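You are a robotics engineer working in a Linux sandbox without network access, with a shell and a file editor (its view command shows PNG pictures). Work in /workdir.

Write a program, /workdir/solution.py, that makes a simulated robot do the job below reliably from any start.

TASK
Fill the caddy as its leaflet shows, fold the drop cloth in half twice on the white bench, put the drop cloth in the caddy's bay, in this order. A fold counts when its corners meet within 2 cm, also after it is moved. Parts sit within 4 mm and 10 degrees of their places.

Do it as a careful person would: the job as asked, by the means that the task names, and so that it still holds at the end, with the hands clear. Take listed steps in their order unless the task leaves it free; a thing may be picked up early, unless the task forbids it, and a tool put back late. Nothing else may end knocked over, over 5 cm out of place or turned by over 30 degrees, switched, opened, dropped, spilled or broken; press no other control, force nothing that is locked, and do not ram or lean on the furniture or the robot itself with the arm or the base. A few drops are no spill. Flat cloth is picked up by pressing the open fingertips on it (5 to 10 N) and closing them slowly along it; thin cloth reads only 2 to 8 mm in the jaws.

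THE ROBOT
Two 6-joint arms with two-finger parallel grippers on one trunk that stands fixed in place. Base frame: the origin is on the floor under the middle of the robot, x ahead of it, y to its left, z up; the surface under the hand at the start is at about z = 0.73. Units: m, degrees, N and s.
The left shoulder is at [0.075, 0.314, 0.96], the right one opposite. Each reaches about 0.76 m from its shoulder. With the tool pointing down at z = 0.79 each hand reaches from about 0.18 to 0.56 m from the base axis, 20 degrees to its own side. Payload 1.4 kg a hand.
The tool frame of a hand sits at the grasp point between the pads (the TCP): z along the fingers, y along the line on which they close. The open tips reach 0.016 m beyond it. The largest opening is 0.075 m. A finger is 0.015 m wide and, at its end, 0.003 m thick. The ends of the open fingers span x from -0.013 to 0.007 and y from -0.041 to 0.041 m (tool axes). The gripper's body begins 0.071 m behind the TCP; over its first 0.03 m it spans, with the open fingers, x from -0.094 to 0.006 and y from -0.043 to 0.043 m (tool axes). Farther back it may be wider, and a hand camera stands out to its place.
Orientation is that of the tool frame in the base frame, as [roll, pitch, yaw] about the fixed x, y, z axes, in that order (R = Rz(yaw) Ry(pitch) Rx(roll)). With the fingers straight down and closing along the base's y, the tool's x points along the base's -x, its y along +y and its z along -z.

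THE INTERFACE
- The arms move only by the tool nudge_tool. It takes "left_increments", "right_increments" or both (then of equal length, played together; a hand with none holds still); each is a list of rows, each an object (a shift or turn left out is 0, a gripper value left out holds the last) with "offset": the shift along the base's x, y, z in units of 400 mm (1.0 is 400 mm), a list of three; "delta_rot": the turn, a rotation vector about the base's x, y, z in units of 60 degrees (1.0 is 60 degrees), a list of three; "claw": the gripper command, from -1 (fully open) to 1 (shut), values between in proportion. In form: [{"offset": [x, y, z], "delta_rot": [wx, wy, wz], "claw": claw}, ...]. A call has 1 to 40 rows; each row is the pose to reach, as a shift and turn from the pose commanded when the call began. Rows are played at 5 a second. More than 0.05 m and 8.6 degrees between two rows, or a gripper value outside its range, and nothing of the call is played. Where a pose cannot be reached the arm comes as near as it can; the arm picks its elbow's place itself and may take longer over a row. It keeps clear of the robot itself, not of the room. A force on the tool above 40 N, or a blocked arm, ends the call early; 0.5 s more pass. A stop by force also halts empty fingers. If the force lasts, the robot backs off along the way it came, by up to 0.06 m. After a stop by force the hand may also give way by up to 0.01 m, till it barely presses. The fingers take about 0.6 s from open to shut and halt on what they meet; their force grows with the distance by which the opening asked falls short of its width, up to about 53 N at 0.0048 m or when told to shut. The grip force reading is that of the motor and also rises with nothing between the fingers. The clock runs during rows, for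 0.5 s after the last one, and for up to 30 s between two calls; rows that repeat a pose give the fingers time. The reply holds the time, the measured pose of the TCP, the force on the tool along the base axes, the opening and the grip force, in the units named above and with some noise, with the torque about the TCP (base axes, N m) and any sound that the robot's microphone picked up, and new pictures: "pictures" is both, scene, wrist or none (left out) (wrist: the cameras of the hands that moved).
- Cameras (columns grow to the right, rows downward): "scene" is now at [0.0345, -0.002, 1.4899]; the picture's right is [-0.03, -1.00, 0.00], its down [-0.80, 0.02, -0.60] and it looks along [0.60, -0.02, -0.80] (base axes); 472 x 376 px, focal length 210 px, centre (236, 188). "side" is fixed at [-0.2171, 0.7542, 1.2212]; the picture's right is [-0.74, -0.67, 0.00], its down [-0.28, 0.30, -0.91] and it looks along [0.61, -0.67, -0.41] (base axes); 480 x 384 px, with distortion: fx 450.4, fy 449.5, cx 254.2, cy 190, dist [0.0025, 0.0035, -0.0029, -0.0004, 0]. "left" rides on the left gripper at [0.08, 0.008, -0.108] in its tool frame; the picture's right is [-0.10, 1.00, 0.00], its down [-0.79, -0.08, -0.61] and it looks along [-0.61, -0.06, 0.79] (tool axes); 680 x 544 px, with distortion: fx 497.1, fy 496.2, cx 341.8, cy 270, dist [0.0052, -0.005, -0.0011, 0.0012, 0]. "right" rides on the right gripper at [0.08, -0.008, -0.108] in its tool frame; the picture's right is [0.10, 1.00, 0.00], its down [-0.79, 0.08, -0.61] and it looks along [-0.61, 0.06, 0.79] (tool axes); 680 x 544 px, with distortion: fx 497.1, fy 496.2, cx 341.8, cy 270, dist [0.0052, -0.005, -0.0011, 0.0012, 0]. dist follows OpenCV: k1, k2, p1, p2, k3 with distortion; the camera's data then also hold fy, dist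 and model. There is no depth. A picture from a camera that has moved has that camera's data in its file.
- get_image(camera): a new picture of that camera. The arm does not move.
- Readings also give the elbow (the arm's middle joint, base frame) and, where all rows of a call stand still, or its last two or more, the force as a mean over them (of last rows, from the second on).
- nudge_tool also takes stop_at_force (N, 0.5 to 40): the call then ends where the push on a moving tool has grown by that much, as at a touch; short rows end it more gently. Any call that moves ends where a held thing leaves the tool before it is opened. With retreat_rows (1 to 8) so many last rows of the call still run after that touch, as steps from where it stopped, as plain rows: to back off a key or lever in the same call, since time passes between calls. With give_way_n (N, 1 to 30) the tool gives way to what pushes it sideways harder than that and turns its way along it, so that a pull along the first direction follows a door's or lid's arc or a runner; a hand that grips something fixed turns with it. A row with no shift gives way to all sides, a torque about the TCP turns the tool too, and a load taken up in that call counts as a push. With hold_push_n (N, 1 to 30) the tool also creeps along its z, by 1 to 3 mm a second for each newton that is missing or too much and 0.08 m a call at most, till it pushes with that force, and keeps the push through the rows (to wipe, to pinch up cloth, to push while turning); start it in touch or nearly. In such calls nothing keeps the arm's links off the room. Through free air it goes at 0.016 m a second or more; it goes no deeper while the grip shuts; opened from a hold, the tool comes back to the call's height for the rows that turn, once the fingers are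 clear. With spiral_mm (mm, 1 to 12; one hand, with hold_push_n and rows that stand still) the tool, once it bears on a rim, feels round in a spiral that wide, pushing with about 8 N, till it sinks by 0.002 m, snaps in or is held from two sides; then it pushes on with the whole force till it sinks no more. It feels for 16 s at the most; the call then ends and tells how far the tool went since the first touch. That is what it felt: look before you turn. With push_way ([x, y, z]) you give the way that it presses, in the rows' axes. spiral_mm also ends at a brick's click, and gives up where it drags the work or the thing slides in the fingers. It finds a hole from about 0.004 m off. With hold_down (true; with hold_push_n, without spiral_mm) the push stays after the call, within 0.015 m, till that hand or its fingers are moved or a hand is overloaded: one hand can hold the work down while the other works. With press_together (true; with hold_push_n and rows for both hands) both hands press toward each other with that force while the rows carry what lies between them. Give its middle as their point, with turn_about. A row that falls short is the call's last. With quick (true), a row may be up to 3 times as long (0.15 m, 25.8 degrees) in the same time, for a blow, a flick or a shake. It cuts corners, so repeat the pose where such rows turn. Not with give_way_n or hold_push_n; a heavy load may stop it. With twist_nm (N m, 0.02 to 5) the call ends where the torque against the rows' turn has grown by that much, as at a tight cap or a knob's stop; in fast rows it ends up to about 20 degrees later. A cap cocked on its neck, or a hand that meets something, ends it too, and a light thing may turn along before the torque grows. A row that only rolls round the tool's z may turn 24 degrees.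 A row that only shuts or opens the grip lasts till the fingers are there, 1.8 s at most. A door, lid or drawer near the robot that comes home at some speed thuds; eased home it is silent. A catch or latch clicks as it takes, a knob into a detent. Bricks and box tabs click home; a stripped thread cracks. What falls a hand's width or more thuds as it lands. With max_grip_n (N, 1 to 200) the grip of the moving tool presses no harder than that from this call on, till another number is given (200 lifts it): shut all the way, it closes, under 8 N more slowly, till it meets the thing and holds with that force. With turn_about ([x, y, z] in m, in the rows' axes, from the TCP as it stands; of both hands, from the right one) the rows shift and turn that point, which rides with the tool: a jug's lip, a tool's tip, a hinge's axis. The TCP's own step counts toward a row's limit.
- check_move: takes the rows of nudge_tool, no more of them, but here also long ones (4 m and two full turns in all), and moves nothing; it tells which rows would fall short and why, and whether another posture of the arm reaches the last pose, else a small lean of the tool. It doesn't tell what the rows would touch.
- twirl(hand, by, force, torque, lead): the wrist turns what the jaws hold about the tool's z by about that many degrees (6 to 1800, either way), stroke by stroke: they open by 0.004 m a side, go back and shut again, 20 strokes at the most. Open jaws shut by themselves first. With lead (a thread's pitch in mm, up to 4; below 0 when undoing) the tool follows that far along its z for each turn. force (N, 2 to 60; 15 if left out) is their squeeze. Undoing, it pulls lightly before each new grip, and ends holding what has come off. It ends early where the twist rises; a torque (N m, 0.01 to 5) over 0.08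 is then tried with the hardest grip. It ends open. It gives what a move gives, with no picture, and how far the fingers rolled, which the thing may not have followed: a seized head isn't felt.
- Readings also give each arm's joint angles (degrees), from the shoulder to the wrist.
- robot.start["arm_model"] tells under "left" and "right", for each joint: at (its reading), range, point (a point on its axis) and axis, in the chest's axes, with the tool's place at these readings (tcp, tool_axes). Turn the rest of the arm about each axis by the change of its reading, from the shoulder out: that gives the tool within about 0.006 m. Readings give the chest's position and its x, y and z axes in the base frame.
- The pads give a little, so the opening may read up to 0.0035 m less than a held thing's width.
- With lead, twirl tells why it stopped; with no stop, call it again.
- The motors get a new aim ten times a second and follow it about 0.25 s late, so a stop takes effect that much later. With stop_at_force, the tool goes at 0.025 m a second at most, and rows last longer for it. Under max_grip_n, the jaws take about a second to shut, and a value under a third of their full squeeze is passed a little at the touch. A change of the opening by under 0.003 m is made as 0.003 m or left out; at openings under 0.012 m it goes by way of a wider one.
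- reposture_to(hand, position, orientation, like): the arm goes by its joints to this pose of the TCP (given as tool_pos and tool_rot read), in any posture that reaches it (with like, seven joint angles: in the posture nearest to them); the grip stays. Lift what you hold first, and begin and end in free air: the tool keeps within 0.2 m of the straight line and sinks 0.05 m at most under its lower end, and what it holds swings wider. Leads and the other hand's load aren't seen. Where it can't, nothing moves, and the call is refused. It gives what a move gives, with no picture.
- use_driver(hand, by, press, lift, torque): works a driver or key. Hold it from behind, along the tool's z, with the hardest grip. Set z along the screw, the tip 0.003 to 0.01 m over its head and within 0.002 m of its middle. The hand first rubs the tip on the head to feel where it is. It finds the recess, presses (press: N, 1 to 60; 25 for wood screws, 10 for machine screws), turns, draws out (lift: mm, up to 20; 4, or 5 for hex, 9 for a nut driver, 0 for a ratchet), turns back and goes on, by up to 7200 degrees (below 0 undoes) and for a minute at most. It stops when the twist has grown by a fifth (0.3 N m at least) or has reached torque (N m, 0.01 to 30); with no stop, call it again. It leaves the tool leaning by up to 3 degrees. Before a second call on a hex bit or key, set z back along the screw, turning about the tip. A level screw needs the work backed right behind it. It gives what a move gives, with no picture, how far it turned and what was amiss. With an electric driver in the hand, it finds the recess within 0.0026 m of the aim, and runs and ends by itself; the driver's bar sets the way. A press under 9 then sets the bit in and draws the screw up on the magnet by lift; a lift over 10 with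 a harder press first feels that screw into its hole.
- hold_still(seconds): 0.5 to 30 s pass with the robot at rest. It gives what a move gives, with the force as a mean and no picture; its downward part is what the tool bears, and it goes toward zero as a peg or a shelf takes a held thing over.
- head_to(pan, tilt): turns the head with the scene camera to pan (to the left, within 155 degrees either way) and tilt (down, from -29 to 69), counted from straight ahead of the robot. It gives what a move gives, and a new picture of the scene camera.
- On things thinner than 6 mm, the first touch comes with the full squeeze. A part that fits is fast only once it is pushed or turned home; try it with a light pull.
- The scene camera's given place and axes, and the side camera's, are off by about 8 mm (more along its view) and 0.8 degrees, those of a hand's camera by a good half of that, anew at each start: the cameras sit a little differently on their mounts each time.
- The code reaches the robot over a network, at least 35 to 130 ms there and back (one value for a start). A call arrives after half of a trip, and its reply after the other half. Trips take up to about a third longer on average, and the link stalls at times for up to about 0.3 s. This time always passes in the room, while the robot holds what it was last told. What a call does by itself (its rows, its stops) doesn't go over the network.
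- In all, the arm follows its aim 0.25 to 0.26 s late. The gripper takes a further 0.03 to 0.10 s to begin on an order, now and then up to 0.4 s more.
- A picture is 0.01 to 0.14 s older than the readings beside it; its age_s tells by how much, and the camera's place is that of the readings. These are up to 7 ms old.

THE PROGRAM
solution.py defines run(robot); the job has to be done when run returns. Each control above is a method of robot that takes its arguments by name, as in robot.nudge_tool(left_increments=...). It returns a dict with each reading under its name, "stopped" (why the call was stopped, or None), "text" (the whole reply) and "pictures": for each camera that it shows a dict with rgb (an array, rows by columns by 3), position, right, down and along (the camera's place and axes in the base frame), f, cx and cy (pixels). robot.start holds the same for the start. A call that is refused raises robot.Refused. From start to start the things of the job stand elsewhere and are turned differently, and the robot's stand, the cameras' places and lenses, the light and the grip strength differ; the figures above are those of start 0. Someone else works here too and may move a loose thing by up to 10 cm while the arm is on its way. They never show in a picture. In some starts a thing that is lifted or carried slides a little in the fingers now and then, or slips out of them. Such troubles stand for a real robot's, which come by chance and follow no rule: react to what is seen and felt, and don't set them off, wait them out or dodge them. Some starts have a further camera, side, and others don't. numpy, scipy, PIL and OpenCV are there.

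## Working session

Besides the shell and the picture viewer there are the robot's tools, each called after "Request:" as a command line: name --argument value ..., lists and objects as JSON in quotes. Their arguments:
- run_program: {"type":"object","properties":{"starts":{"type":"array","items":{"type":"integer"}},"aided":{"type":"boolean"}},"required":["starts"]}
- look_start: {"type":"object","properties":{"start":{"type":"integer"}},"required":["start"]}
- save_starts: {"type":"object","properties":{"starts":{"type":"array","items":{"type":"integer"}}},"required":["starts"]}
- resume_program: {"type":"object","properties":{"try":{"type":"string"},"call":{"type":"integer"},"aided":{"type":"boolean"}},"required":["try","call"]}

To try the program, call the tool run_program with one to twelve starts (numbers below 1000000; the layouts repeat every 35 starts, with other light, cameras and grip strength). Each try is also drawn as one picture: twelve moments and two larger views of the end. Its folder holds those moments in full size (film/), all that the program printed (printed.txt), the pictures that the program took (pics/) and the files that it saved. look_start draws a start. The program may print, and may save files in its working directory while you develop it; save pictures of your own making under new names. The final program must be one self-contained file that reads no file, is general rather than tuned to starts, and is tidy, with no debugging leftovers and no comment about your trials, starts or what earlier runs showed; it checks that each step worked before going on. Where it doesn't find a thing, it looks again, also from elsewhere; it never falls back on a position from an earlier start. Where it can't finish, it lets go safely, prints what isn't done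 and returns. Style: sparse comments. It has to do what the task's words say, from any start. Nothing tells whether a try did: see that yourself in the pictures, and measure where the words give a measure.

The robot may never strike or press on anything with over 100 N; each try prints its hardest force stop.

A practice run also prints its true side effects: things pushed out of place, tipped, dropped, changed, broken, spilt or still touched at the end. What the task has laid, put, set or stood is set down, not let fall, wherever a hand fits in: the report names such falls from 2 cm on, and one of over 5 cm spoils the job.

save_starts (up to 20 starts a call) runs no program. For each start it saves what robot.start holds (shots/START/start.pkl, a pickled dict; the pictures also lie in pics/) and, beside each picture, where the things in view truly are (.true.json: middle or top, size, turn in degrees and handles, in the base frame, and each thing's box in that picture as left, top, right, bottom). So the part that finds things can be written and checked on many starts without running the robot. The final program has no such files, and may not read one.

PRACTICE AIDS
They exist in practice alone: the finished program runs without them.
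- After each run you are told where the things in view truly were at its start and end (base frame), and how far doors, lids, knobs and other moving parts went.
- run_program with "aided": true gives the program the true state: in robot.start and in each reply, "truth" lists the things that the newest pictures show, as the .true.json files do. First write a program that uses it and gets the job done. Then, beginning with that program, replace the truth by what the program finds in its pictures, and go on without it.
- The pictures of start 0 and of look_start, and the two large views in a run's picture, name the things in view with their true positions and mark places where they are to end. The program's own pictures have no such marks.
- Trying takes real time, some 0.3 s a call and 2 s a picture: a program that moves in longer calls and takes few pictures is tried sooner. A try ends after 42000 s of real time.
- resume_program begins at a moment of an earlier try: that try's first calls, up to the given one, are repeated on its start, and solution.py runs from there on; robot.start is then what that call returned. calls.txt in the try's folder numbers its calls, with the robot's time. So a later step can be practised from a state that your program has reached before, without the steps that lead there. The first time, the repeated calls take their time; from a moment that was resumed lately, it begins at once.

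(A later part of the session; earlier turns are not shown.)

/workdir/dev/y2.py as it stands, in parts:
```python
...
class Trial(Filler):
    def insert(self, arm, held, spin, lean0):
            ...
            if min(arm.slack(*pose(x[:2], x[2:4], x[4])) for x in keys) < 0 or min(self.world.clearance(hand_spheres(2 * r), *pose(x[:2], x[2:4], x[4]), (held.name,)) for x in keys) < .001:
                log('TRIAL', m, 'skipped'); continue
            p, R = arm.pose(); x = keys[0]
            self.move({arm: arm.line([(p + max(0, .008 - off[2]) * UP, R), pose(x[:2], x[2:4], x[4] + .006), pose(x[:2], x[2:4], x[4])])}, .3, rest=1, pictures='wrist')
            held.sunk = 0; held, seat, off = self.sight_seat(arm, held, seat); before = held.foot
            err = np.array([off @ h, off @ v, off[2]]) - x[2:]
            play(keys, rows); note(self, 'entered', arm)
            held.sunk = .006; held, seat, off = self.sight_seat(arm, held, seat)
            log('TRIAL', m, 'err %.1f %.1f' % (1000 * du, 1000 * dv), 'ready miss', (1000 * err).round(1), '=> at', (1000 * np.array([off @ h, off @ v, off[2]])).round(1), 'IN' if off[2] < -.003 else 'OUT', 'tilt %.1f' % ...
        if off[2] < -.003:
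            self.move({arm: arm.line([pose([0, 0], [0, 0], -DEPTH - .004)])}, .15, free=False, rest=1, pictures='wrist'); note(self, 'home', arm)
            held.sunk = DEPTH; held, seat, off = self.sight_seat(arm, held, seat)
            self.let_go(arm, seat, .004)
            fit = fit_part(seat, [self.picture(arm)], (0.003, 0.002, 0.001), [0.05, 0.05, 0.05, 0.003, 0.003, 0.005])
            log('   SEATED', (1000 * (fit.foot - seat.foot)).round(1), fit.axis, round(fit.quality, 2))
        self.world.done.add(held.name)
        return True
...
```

```bash
cd /workdir; for s in 1 3 5 6 7 12 16 0 2 4 9 13; do echo "== $s"; grep -h 'TRIAL\|^real\|Error\|Trouble' runs/015_start$s/log.txt | grep -v skipped | sed 's/TRIAL //; s/ready miss/rm/; s/  */ /g' | cut -c1-130; done
```

```text
== 1
real 99 sim 35.0 done set()
== 3
 raise Trouble(f'the {self.name} hand cannot reach')
<run_path>.Trouble: the right hand cannot reach
real 60 sim 20.7 done set()
== 5
+ err -0.0 -3.5 rm [-0.4 0.9 1.8] => at [ 9.8 -3.9 -0.6] OUT tilt 2.5 slid [ 0.1 -0. -0.1]
0 err -1.0 0.0 rm [ 2.4 -2.3 -4.9] => at [ 1.5 -2.2 -0.9] OUT tilt 0.9 slid [ 0. -0.1 -0. ]
+ err 0.0 3.5 rm [-3.8 -1.5 -4.7] => at [ 6.8 3.5 -0.2] OUT tilt 1.7 slid [ 0. -0.1 0. ]
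+ err -2.5 2.5 rm [-0.9 1.2 -5. ] => at [1.5 3.6 0.7] OUT tilt 1.1 slid [ 0.1 -0. 0. ]
0 err 0.0 0.0 rm [1. 3.4 3.2] => at [-0.7 1.6 -0.8] OUT tilt 0.3 slid [ 0. 0. -0.]
+ err 1.1 -1.1 rm [-1. 2.3 -3.2] => at [ 4.9 -0.8 -0.5] OUT tilt 1.2 slid [ 0.1 -0. -0. ]
+ err -1.8 1.8 rm [ 0.1 -2.5 -0.7] => at [3.2 1.2 1.1] OUT tilt 1.5 slid [ 0.1 -0. -0.1]
+ err 0.0 0.0 rm [-0.5 2.1 -1.8] => at [5.5 0.7 3.4] OUT tilt 1.8 slid [-0. -0.1 0. ]
real 403 sim 99.7 done {'blue'}
== 6
+ err -2.5 0.0 rm [-1. -0.3 -0.3] => at [ 6.7 0.3 -0.7] OUT tilt 1.9 slid [ 0.1 0. -0. ]
- err 0.0 3.5 rm [ 1.2 -2.8 0.7] => at [ 5.5 2.9 -0.2] OUT tilt 0.7 slid [ 0.2 -0. -0.2]
0 err 0.0 2.0 rm [ 1.3 1.7 -0.4] => at [ 1.2 2.5 -0.1] OUT tilt 0.5 slid [ 0.3 0. -0.4]
+ err 0.0 3.5 rm [-0.8 -2.3 -1.3] => at [ 9.2 1.6 -0.7] OUT tilt 1.8 slid [ 0.1 0. -0. ]
- err 1.8 -1.8 rm [-0.6 1.9 0.4] => at [ -0.9 -0.9 -10.7] IN tilt 1.1 slid [ 0.1 -0.1 -0. ]
o err -1.1 -1.1 rm [ 0.9 -0.3 0.8] => at [-1.2 -0.9 -7.7] IN tilt 0.5 slid [ 0.2 -0.1 -0.2]
+ err -1.8 -1.8 rm [-2.7 -0.6 -2.5] => at [ 8.8 -0.8 -0.8] OUT tilt 1.9 slid [-0.1 -0. 0.2]
- err 0.0 4.5 rm [ 0. -0.4 0.8] => at [ 7.2 4.5 -0.2] OUT tilt 1.1 slid [ 0.1 0. -0.1]
0 err -1.4 -1.4 rm [ 1. 1.4 -0.8] => at [-0.2 -0.5 -4.7] IN tilt 0.4 slid [ 0. 0. -0.2]
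+ err 2.5 0.0 rm [ 0.3 -1.8 0.5] => at [12. -0.4 -0.6] OUT tilt 1.9 slid [ 0. -0. 0.1]
- err 3.5 0.0 rm [-1. 1.1 0.6] => at [ 0.1 0.5 -11.2] IN tilt 1.3 slid [0. 0.1 0.1]
o err -0.0 -4.5 rm [1. 1.8 0.5] => at [11.3 -6.8 0.3] OUT tilt 2.2 slid [ 0.1 -0. -0.1]
+ err 4.5 0.0 rm [ 0.1 -1.6 -0.1] => at [13.2 -0.1 -0.6] OUT tilt 1.6 slid [ 0.1 0. -0.1]
+ err 0.0 -0.0 rm [0.1 0.2 0.2] => at [ 8.4 0.5 -0.8] OUT tilt 1.7 slid [ 0.1 0. -0. ]
real 574 sim 138.5 done {'black'}
== 7
+ err -3.2 -3.2 rm [ 2.3 -1.5 6.6] => at [15.7 -6.7 11.1] OUT tilt 4.5 slid [ 0.3 -0.2 -0.4]
0 err -0.0 -1.0 rm [12. -3.7 7.6] => at [11.9 -4.2 10.5] OUT tilt 2.6 slid [ 0.1 -0. -0.1]
+ err 3.2 3.2 rm [-0.4 0.4 -1.9] => at [ 6.7 3.3 -6.5] IN tilt 0.7 slid [ 0.2 -0. -0.1]
+ err 4.5 0.0 rm [ -4.4 3.4 -10. ] => at [ 4. 3.4 -5.4] IN tilt 0.6 slid [ 0.3 -0. -0.3]
0 err -0.0 -0.0 rm [15.7 2.2 -5. ] => at [ -1.7 4.6 -15.7] IN tilt 24.5 slid [-4. -0.1 2.5]
 raise Trouble(f'the {self.name} hand cannot reach')
<run_path>.Trouble: the left hand cannot reach
real 221 sim 49.9 done set()
== 12
+ err 0.0 3.5 rm [ 2. -0.4 -0.8] => at [3.7 2.7 5. ] OUT tilt 11.5 slid [ 0. -0.2 0.3]
- err 3.2 -3.2 rm [-16.4 3.8 4.2] => at [12.7 -5.3 1.1] OUT tilt 3.6 slid [-0.3 -0.1 -0.8]
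0 err 0.0 0.0 rm [-1.6 -3.2 -1.8] => at [-4.2 -1.3 1. ] OUT tilt 7.3 slid [ 1.2 1. -8.2]
+ err 1.1 1.1 rm [ 3.5 -2.1 2.6] => at [-0. -0.7 -7.9] IN tilt 0.9 slid [-0.1 -0. 0.1]
- err 0.0 3.5 rm [-0.6 -3.5 -0.2] => at [ 5.5 2.5 -0.9] OUT tilt 0.8 slid [-0. 0. 0.1]
o err 1.8 1.8 rm [2.7 0.5 1. ] => at [ 7.9 0.8 -1.1] OUT tilt 1.7 slid [-0.3 -0.1 -0.1]
+ err -3.2 -3.2 rm [ 0.1 1.8 -1.6] => at [ 0.1 -1.1 -6.2] IN tilt 1.3 slid [-0.1 -0. 0.1]
- err 3.5 0.0 rm [-3.1 0.1 -2.1] => at [ 8.2 0.5 -0.8] OUT tilt 0.8 slid [-0. -0. 0.]
0 err 0.0 -0.0 rm [2.9 0.8 1.4] => at [-0.2 0.1 -6.8] IN tilt 0.4 slid [ 0. 0. -0.]
+ err -0.0 -2.5 rm [-2.2 0.3 -0.6] => at [-0. -1.2 -8.4] IN tilt 0.8 slid [-0.2 -0.1 0.1]
- err 4.5 0.0 rm [-1. 1. -1.1] => at [12.9 1. -0.2] OUT tilt 1.0 slid [ 0. 0. -0.]
o err -2.5 0.0 rm [ 2.5 -2.9 0.6] => at [-0.1 -0.9 -6.7] IN tilt 0.6 slid [ 0.1 -0.1 -0.1]
+ err 2.5 0.0 rm [-2.5 0.7 -1.5] => at [-0.1 -1. -7.8] IN tilt 0.9 slid [-0.1 -0.1 0.1]
+ err -0.0 -0.0 rm [-0. 2.4 -0. ] => at [-0. -1.2 -7.7] IN tilt 0.9 slid [ 0. -0. 0.]
real 554 sim 153.9 done {'green'}
== 16
+ err -3.5 0.0 rm [ 3.7 -0.7 2. ] => at [ 3.3 -1.3 -1.5] OUT tilt 1.3 slid [ 0.2 -0.1 -0.3]
0 err 2.0 0.0 rm [1.6 0. 1.5] => at [ 0.8 0.3 -5.9] IN tilt 0.6 slid [-0.1 -0.1 0.1]
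+ err 0.0 3.5 rm [-4.8 -0.1 -5.7] => at [ 6.2 3.2 -1.1] OUT tilt 1.5 slid [ 0.1 -0. -0.3]
+ err -0.0 -2.5 rm [-3.5 4.1 -5.8] => at [ 5.2 -5.1 1.9] OUT tilt 1.5 slid [-0. -0. -0.1]
0 err 2.0 0.0 rm [ 5.7 -0.7 8.4] => at [ 0. -0.5 -2.8] OUT tilt 0.8 slid [ 0.4 -0. -0.4]
+ err -0.0 -1.5 rm [-5.6 3.3 -3.6] => at [ 6.4 -3.8 0.3] OUT tilt 1.9 slid [ 0. 0. -0.1]
+ err 2.5 2.5 rm [-4.1 -1.9 -4.5] => at [9.7 1.6 3. ] OUT tilt 1.7 slid [ 0.1 0. -0.1]
+ err 0.0 0.0 rm [-3.9 3. -2. ] => at [ 8.6 -0.3 5.2] OUT tilt 1.9 slid [ 0.1 -0. -0.1]
real 453 sim 119.6 done {'white'}
== 0
real 120 sim 31.7 done set()
== 2
+ err 0.0 4.5 rm [ 1.6 -1.9 -0. ] => at [4.1 3.5 0. ] OUT tilt 2.1 slid [-0.2 -0.3 0.1]
- err 0.0 1.5 rm [-1.5 1.3 -0.7] => at [ 1.3 0.4 -10.8] IN tilt 0.7 slid [-0.1 0.1 0.1]
0 err -0.0 -1.0 rm [0.5 2.4 0.5] => at [ 1.2 -0.5 -4.8] IN tilt 0.7 slid [-0.3 0.1 0.1]
+ err 2.5 0.0 rm [-0. -0.6 -0.2] => at [ 2.8 -0.1 -0.9] OUT tilt 1.0 slid [ 0.2 -0.2 -0.2]
- err -2.5 0.0 rm [ 0.1 -0.6 -1.6] => at [ 0.4 0.6 -9.7] IN tilt 0.3 slid [-0.1 0.6 0.1]
o err -3.2 -3.2 rm [1.7 0.2 0.6] => at [ 1.4 -3.5 0.1] OUT tilt 1.8 slid [-0.1 0.1 -0. ]
+ err 3.2 3.2 rm [-1.1 -2.2 -1. ] => at [5.8 3.2 0.2] OUT tilt 2.4 slid [-0.5 0. 0.1]
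- err 4.5 0.0 rm [-1.5 0.6 -0. ] => at [ 2. 0.3 -11. ] IN tilt 0.7 slid [-0.8 0.3 0.4]
0 err 0.0 1.0 rm [-6.5 -1.1 3. ] => at [ 1.6 -0. -10.1] IN tilt 6.2 slid [-7.6 0.4 2.6]
+ err -1.1 -1.1 rm [ 1.3 0.6 -0.9] => at [ 2.6 -1.6 0.1] OUT tilt 2.1 slid [-0.4 0.2 0.3]
- err -2.5 0.0 rm [-9.4 -2.1 -2.5] => at [ -3.9 0.1 -10.2] IN tilt 0.7 slid [ 0.1 0.1 -0.5]
o err 1.8 1.8 rm [6.1 0.2 2.9] => at [ 5.5 -1.3 0.2] OUT tilt 1.5 slid [ 0.1 -0.2 0.1]
+ err -2.5 2.5 rm [ 2.6 1.2 -1.2] => at [ 3.1 2.3 -0. ] OUT tilt 2.2 slid [-0. 0.1 -0.1]
+ err -0.0 -0.0 rm [-1.8 2.2 -1.5] => at [ 3.1 0. -0.9] OUT tilt 1.9 slid [-0.2 0.1 0.1]
real 638 sim 151.7 done {1}
== 4
+ err 2.5 -2.5 rm [-0.4 3.6 3.6] => at [-1.5 -0.6 7.3] OUT tilt 14.2 slid [ 12.6 0.3 -11.4]
- err -4.5 0.0 rm [22. -0.5 -3.8] => at [-21. 1.7 -27.1] IN tilt 3.8 slid [0. 0. 0.]
0 err 1.4 -1.4 rm [-3.7 2.1 -1.1] => at [ 1.4 -1.2 -4.5] IN tilt 0.4 slid [0. 0. 0.]
+ err 4.5 0.0 rm [-4.1 0.2 -9.9] => at [7.7 1.5 3.8] OUT tilt 1.4 slid [0. 0. 0.]
+ err -0.0 -3.5 rm [-3. 2.2 -4. ] => at [ 5. -1.7 5.8] OUT tilt 1.6 slid [0. 0. 0.]
0 err -0.0 -2.0 rm [ 3.5 -0.7 6.2] => at [ 3.6 -1.5 2.1] OUT tilt 0.9 slid [0. 0. 0.]
+ err -1.5 0.0 rm [-3.9 0.3 -7.3] => at [ 4.6 -2.1 6.9] OUT tilt 2.0 slid [0. 0. 0.]
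+ err -3.2 3.2 rm [ 1.3 -1.2 1.5] => at [2. 1.4 5.6] OUT tilt 1.7 slid [0. 0. 0.]
+ err 0.0 0.0 rm [-0.3 -0.9 -0.1] => at [5.6 1.9 5.4] OUT tilt 1.8 slid [0. 0. 0.]
real 391 sim 96.2 done {1}
== 9
+ err -0.0 -2.5 rm [-6. -1. -7.3] => at [-2.3 -4.4 -1.2] OUT tilt 5.6 slid [ 6.2 -0.3 -4. ]
- err 0.0 4.5 rm [-5.7 1.9 -6.4] => at [ 3.3 5.3 -1.6] OUT tilt 2.3 slid [ 1.8 0.5 -2.4]
0 err -0.0 0.0 rm [-1.4 -1.1 -1.1] => at [ 2.9 0.5 -5.4] IN tilt 1.6 slid [ 2.1 -0.2 -2. ]
- err -2.5 -2.5 rm [-0.7 1.1 1.5] => at [-9.8 -2. -0. ] OUT tilt 14.0 slid [ 11.4 -0.4 -14.2]
real 302 sim 77.9 done {2}
== 13
+ err -0.0 -4.5 rm [-6.8 2.6 -4.2] => at [ 6.1 -1.7 -0.7] OUT tilt 1.5 slid [ 0.9 -0.2 -0.6]
0 err -0.0 -0.0 rm [ 2.2 -0.1 -8.1] => at [ 1. -0.5 -2. ] OUT tilt 0.4 slid [ 0.9 -0.1 -0.5]
+ err 0.0 4.5 rm [-1.4 -3.1 -1.7] => at [4.7 3.9 0.7] OUT tilt 1.6 slid [ 0.5 0.2 -0.4]
+ err -3.5 0.0 rm [-2.1 3.6 -1.2] => at [0.3 3.9 0. ] OUT tilt 1.8 slid [ 0.6 0.4 -0.4]
0 err 1.4 -1.4 rm [8.1 2.6 6.2] => at [ 2.1 -0.9 -1. ] OUT tilt 0.9 slid [ 0.4 0.2 -0.3]
+ err 1.1 -1.1 rm [-5.1 -2.2 -5.1] => at [ 6.2 -0.8 -0. ] OUT tilt 2.2 slid [ 0. 0.2 -0.1]
+ err 4.5 0.0 rm [-1.9 -6. 3.4] => at [10.8 -1.8 3.5] OUT tilt 0.8 slid [ 1.1 0.1 -0.8]
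+ err -0.0 -0.0 rm [ 1.7 0.2 -6.1] => at [3.4 4.3 1.6] OUT tilt 1.0 slid [ 1.4 0.2 -1. ]
real 345 sim 69.3 done {0}
```

```bash
cd /workdir && ls -la . src dev runs states && wc -l src/*.py
```

```text
.:
total 148
drwxr-xr-x 12 agent agent  4096 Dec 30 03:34 .
drwxr-xr-x 22 root  root   4096 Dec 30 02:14 ..
drwxr-xr-x  2 agent agent  4096 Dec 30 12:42 __pycache__
drwxr-xr-x  2 agent agent  4096 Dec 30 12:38 dev
drwxr-xr-x  2 agent agent  4096 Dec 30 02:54 exp
-rwxr-xr-x  1 agent agent   211 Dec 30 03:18 mk.sh
drwxr-xr-x  2 agent agent  4096 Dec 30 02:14 pics
drwxr-xr-x 87 agent agent  4096 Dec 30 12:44 runs
drwxr-xr-x 22 agent agent  4096 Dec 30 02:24 shots
-rw-r--r--  1 agent agent 83827 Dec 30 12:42 solution.py
drwxr-xr-x  2 agent agent  4096 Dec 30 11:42 src
drwxr-xr-x  3 agent agent  4096 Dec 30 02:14 start0
drwxr-xr-x  2 agent agent  4096 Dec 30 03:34 states
-rw-r--r--  1 agent agent   772 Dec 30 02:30 tile.py
drwxr-xr-x  2 agent agent  4096 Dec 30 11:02 v

dev:
total 554404
drwxr-xr-x  2 agent agent      4096 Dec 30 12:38 .
drwxr-xr-x 12 agent agent      4096 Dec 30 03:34 ..
-rw-r--r--  1 agent agent 187573138 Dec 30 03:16 cal0.pkl
-rw-r--r--  1 agent agent 202001650 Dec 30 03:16 cal1.pkl
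-rw-r--r--  1 agent agent 177954130 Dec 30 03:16 cal7.pkl
-rw-r--r--  1 agent agent       496 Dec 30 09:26 dry.py
-rw-r--r--  1 agent agent      1225 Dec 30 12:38 dry2.py
-rw-r--r--  1 agent agent      1289 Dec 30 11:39 dry_fill.py
-rw-r--r--  1 agent agent      1421 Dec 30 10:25 fake.py
-rw-r--r--  1 agent agent      1482 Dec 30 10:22 grid.py
-rw-r--r--  1 agent agent       810 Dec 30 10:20 hang.py
-rw-r--r--  1 agent agent      4094 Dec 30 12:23 lib.py
-rw-r--r--  1 agent agent       726 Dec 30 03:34 mkstates.py
-rw-r--r--  1 agent agent      3348 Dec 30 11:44 rec.py
-rwxr-xr-x  1 agent agent       352 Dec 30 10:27 res.sh
-rw-r--r--  1 agent agent      1168 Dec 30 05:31 sheet.py
-rw-r--r--  1 agent agent       423 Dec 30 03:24 show_sv.py
-rw-r--r--  1 agent agent      1496 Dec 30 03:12 t_cal.py
-rw-r--r--  1 agent agent       827 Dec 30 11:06 t_find.py
-rw-r--r--  1 agent agent      1085 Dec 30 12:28 t_held.py
-rw-r--r--  1 agent agent      1616 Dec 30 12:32 t_plan.py
-rw-r--r--  1 agent agent       988 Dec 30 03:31 t_sv.py
-rw-r--r--  1 agent agent       204 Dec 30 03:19 x1.py
-rw-r--r--  1 agent agent      4436 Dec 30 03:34 x2.py
-rw-r--r--  1 agent agent      6157 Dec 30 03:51 x3.py
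-rw-r--r--  1 agent agent      8146 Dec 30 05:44 x4.py
-rw-r--r--  1 agent agent      1434 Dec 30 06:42 x5.py
-rw-r--r--  1 agent agent      9939 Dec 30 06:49 x6.py
-rw-r--r--  1 agent agent     11423 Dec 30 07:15 x7.py
-rw-r--r--  1 agent agent     10893 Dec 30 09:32 x8.py
-rw-r--r--  1 agent agent     12610 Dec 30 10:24 x9.py
-rw-r--r--  1 agent agent      1240 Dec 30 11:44 y1.py
-rw-r--r--  1 agent agent      4687 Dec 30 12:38 y2.py

runs:
total 348
drwxr-xr-x 87 agent agent 4096 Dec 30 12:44 .
drwxr-xr-x 12 agent agent 4096 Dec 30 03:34 ..
drwxr-xr-x  4 agent agent 4096 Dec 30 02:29 002_start0
drwxr-xr-x  4 agent agent 4096 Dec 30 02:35 003_start0
drwxr-xr-x  4 agent agent 4096 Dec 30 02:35 003_start1
drwxr-xr-x  4 agent agent 4096 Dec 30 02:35 003_start7
drwxr-xr-x  4 agent agent 4096 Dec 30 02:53 004_start0
drwxr-xr-x  4 agent agent 4096 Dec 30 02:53 004_start1
drwxr-xr-x  4 agent agent 4096 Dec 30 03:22 005_start0
drwxr-xr-x  4 agent agent 4096 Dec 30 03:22 005_start1
drwxr-xr-x  4 agent agent 4096 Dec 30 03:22 005_start12
drwxr-xr-x  4 agent agent 4096 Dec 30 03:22 005_start13
drwxr-xr-x  4 agent agent 4096 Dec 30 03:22 005_start16
drwxr-xr-x  4 agent agent 4096 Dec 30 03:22 005_start2
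drwxr-xr-x  4 agent agent 4096 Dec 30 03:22 005_start3
drwxr-xr-x  4 agent agent 4096 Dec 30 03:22 005_start4
drwxr-xr-x  4 agent agent 4096 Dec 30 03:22 005_start5
drwxr-xr-x  4 agent agent 4096 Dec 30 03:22 005_start6
drwxr-xr-x  4 agent agent 4096 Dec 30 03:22 005_start7
drwxr-xr-x  4 agent agent 4096 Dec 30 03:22 005_start9
drwxr-xr-x  4 agent agent 4096 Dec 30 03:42 006_start13
drwxr-xr-x  4 agent agent 4096 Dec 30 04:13 007_start1
drwxr-xr-x  4 agent agent 4096 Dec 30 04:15 007_start12
drwxr-xr-x  4 agent agent 4096 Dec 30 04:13 007_start13
drwxr-xr-x  4 agent agent 4096 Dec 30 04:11 007_start2
drwxr-xr-x  4 agent agent 4096 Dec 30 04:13 007_start6
drwxr-xr-x  4 agent agent 4096 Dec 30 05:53 008_start1
drwxr-xr-x  4 agent agent 4096 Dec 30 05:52 008_start12
drwxr-xr-x  4 agent agent 4096 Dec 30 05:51 008_start13
drwxr-xr-x  4 agent agent 4096 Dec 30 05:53 008_start16
drwxr-xr-x  4 agent agent 4096 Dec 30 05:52 008_start2
drwxr-xr-x  4 agent agent 4096 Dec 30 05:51 008_start3
drwxr-xr-x  4 agent agent 4096 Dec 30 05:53 008_start6
drwxr-xr-x  4 agent agent 4096 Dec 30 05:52 008_start9
drwxr-xr-x  4 agent agent 4096 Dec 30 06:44 009_start1
drwxr-xr-x  4 agent agent 4096 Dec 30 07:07 010_start1
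drwxr-xr-x  4 agent agent 4096 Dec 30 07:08 010_start12
drwxr-xr-x  4 agent agent 4096 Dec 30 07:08 010_start13
drwxr-xr-x  4 agent agent 4096 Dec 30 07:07 010_start16
drwxr-xr-x  4 agent agent 4096 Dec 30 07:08 010_start2
drwxr-xr-x  4 agent agent 4096 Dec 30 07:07 010_start3
drwxr-xr-x  4 agent agent 4096 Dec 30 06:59 010_start6
drwxr-xr-x  4 agent agent 4096 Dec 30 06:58 010_start9
drwxr-xr-x  4 agent agent 4096 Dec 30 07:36 011_start1
drwxr-xr-x  4 agent agent 4096 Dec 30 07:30 011_start13
drwxr-xr-x  4 agent agent 4096 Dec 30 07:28 011_start16
drwxr-xr-x  4 agent agent 4096 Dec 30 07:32 011_start2
drwxr-xr-x  4 agent agent 4096 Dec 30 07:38 011_start3
drwxr-xr-x  4 agent agent 4096 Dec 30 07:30 011_start5
drwxr-xr-x  4 agent agent 4096 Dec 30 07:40 011_start6
drwxr-xr-x  4 agent agent 4096 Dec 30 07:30 011_start9
drwxr-xr-x  4 agent agent 4096 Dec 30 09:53 012_start1
drwxr-xr-x  4 agent agent 4096 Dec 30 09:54 012_start12
drwxr-xr-x  4 agent agent 4096 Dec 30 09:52 012_start13
drwxr-xr-x  4 agent agent 4096 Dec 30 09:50 012_start16
drwxr-xr-x  4 agent agent 4096 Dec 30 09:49 012_start2
drwxr-xr-x  4 agent agent 4096 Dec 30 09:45 012_start3
drwxr-xr-x  4 agent agent 4096 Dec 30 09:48 012_start5
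drwxr-xr-x  4 agent agent 4096 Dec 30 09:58 012_start6
drwxr-xr-x  4 agent agent 4096 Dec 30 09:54 012_start7
drwxr-xr-x  4 agent agent 4096 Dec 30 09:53 012_start9
drwxr-xr-x  4 agent agent 4096 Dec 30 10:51 013_start1
drwxr-xr-x  4 agent agent 4096 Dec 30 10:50 013_start12
drwxr-xr-x  4 agent agent 4096 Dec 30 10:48 013_start13
drwxr-xr-x  4 agent agent 4096 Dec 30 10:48 013_start16
drwxr-xr-x  4 agent agent 4096 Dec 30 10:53 013_start2
drwxr-xr-x  4 agent agent 4096 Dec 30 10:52 013_start3
drwxr-xr-x  4 agent agent 4096 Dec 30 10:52 013_start5
drwxr-xr-x  4 agent agent 4096 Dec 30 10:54 013_start6
drwxr-xr-x  4 agent agent 4096 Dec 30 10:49 013_start7
drwxr-xr-x  4 agent agent 4096 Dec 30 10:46 013_start9
drwxr-xr-x  4 agent agent 4096 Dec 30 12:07 014_start1
drwxr-xr-x  4 agent agent 4096 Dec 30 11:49 014_start13
drwxr-xr-x  4 agent agent 4096 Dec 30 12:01 014_start3
drwxr-xr-x  4 agent agent 4096 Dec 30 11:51 014_start5
drwxr-xr-x  4 agent agent 4096 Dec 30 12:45 015_start0
drwxr-xr-x  4 agent agent 4096 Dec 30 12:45 015_start1
drwxr-xr-x  4 agent agent 4096 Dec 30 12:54 015_start12
drwxr-xr-x  4 agent agent 4096 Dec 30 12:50 015_start13
drwxr-xr-x  4 agent agent 4096 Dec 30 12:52 015_start16
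drwxr-xr-x  4 agent agent 4096 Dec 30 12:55 015_start2
drwxr-xr-x  4 agent agent 4096 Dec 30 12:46 015_start3
drwxr-xr-x  4 agent agent 4096 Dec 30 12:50 015_start4
drwxr-xr-x  4 agent agent 4096 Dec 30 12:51 015_start5
drwxr-xr-x  4 agent agent 4096 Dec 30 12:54 015_start6
drwxr-xr-x  4 agent agent 4096 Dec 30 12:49 015_start7
drwxr-xr-x  4 agent agent 4096 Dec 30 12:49 015_start9

src:
total 100
drwxr-xr-x  2 agent agent  4096 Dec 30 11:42 .
drwxr-xr-x 12 agent agent  4096 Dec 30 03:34 ..
-rw-r--r--  1 agent agent  3712 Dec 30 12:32 a_base.py
-rw-r--r--  1 agent agent  9238 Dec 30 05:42 b_arm.py
-rw-r--r--  1 agent agent  9460 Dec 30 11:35 c_view.py
-rw-r--r--  1 agent agent  9000 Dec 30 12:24 d_marks.py
-rw-r--r--  1 agent agent  7907 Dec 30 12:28 e_world.py
-rw-r--r--  1 agent agent  7419 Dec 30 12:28 f_hands.py
-rw-r--r--  1 agent agent 13410 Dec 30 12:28 g_parts.py
-rw-r--r--  1 agent agent  6130 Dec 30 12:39 h_grasp.py
-rw-r--r--  1 agent agent  7022 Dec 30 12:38 i_fill.py
-rw-r--r--  1 agent agent  2494 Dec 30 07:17 p_cloth.py

states:
total 56
drwxr-xr-x  2 agent agent 4096 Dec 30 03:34 .
drwxr-xr-x 12 agent agent 4096 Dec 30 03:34 ..
-rw-r--r--  1 agent agent 3478 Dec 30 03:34 s0.pkl
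-rw-r--r--  1 agent agent 3360 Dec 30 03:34 s1.pkl
-rw-r--r--  1 agent agent 3478 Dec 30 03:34 s12.pkl
-rw-r--r--  1 agent agent 3478 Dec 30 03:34 s13.pkl
-rw-r--r--  1 agent agent 3478 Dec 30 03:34 s16.pkl
-rw-r--r--  1 agent agent 3478 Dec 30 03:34 s2.pkl
-rw-r--r--  1 agent agent 3478 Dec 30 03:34 s3.pkl
-rw-r--r--  1 agent agent 3478 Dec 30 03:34 s4.pkl
-rw-r--r--  1 agent agent 3478 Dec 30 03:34 s5.pkl
-rw-r--r--  1 agent agent 3478 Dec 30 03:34 s6.pkl
-rw-r--r--  1 agent agent 3478 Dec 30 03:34 s7.pkl
-rw-r--r--  1 agent agent 3478 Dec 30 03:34 s9.pkl
  113 src/a_base.py
  193 src/b_arm.py
  194 src/c_view.py
  189 src/d_marks.py
  165 src/e_world.py
  123 src/f_hands.py
  234 src/g_parts.py
  124 src/h_grasp.py
  144 src/i_fill.py
   53 src/p_cloth.py
 1532 total
```

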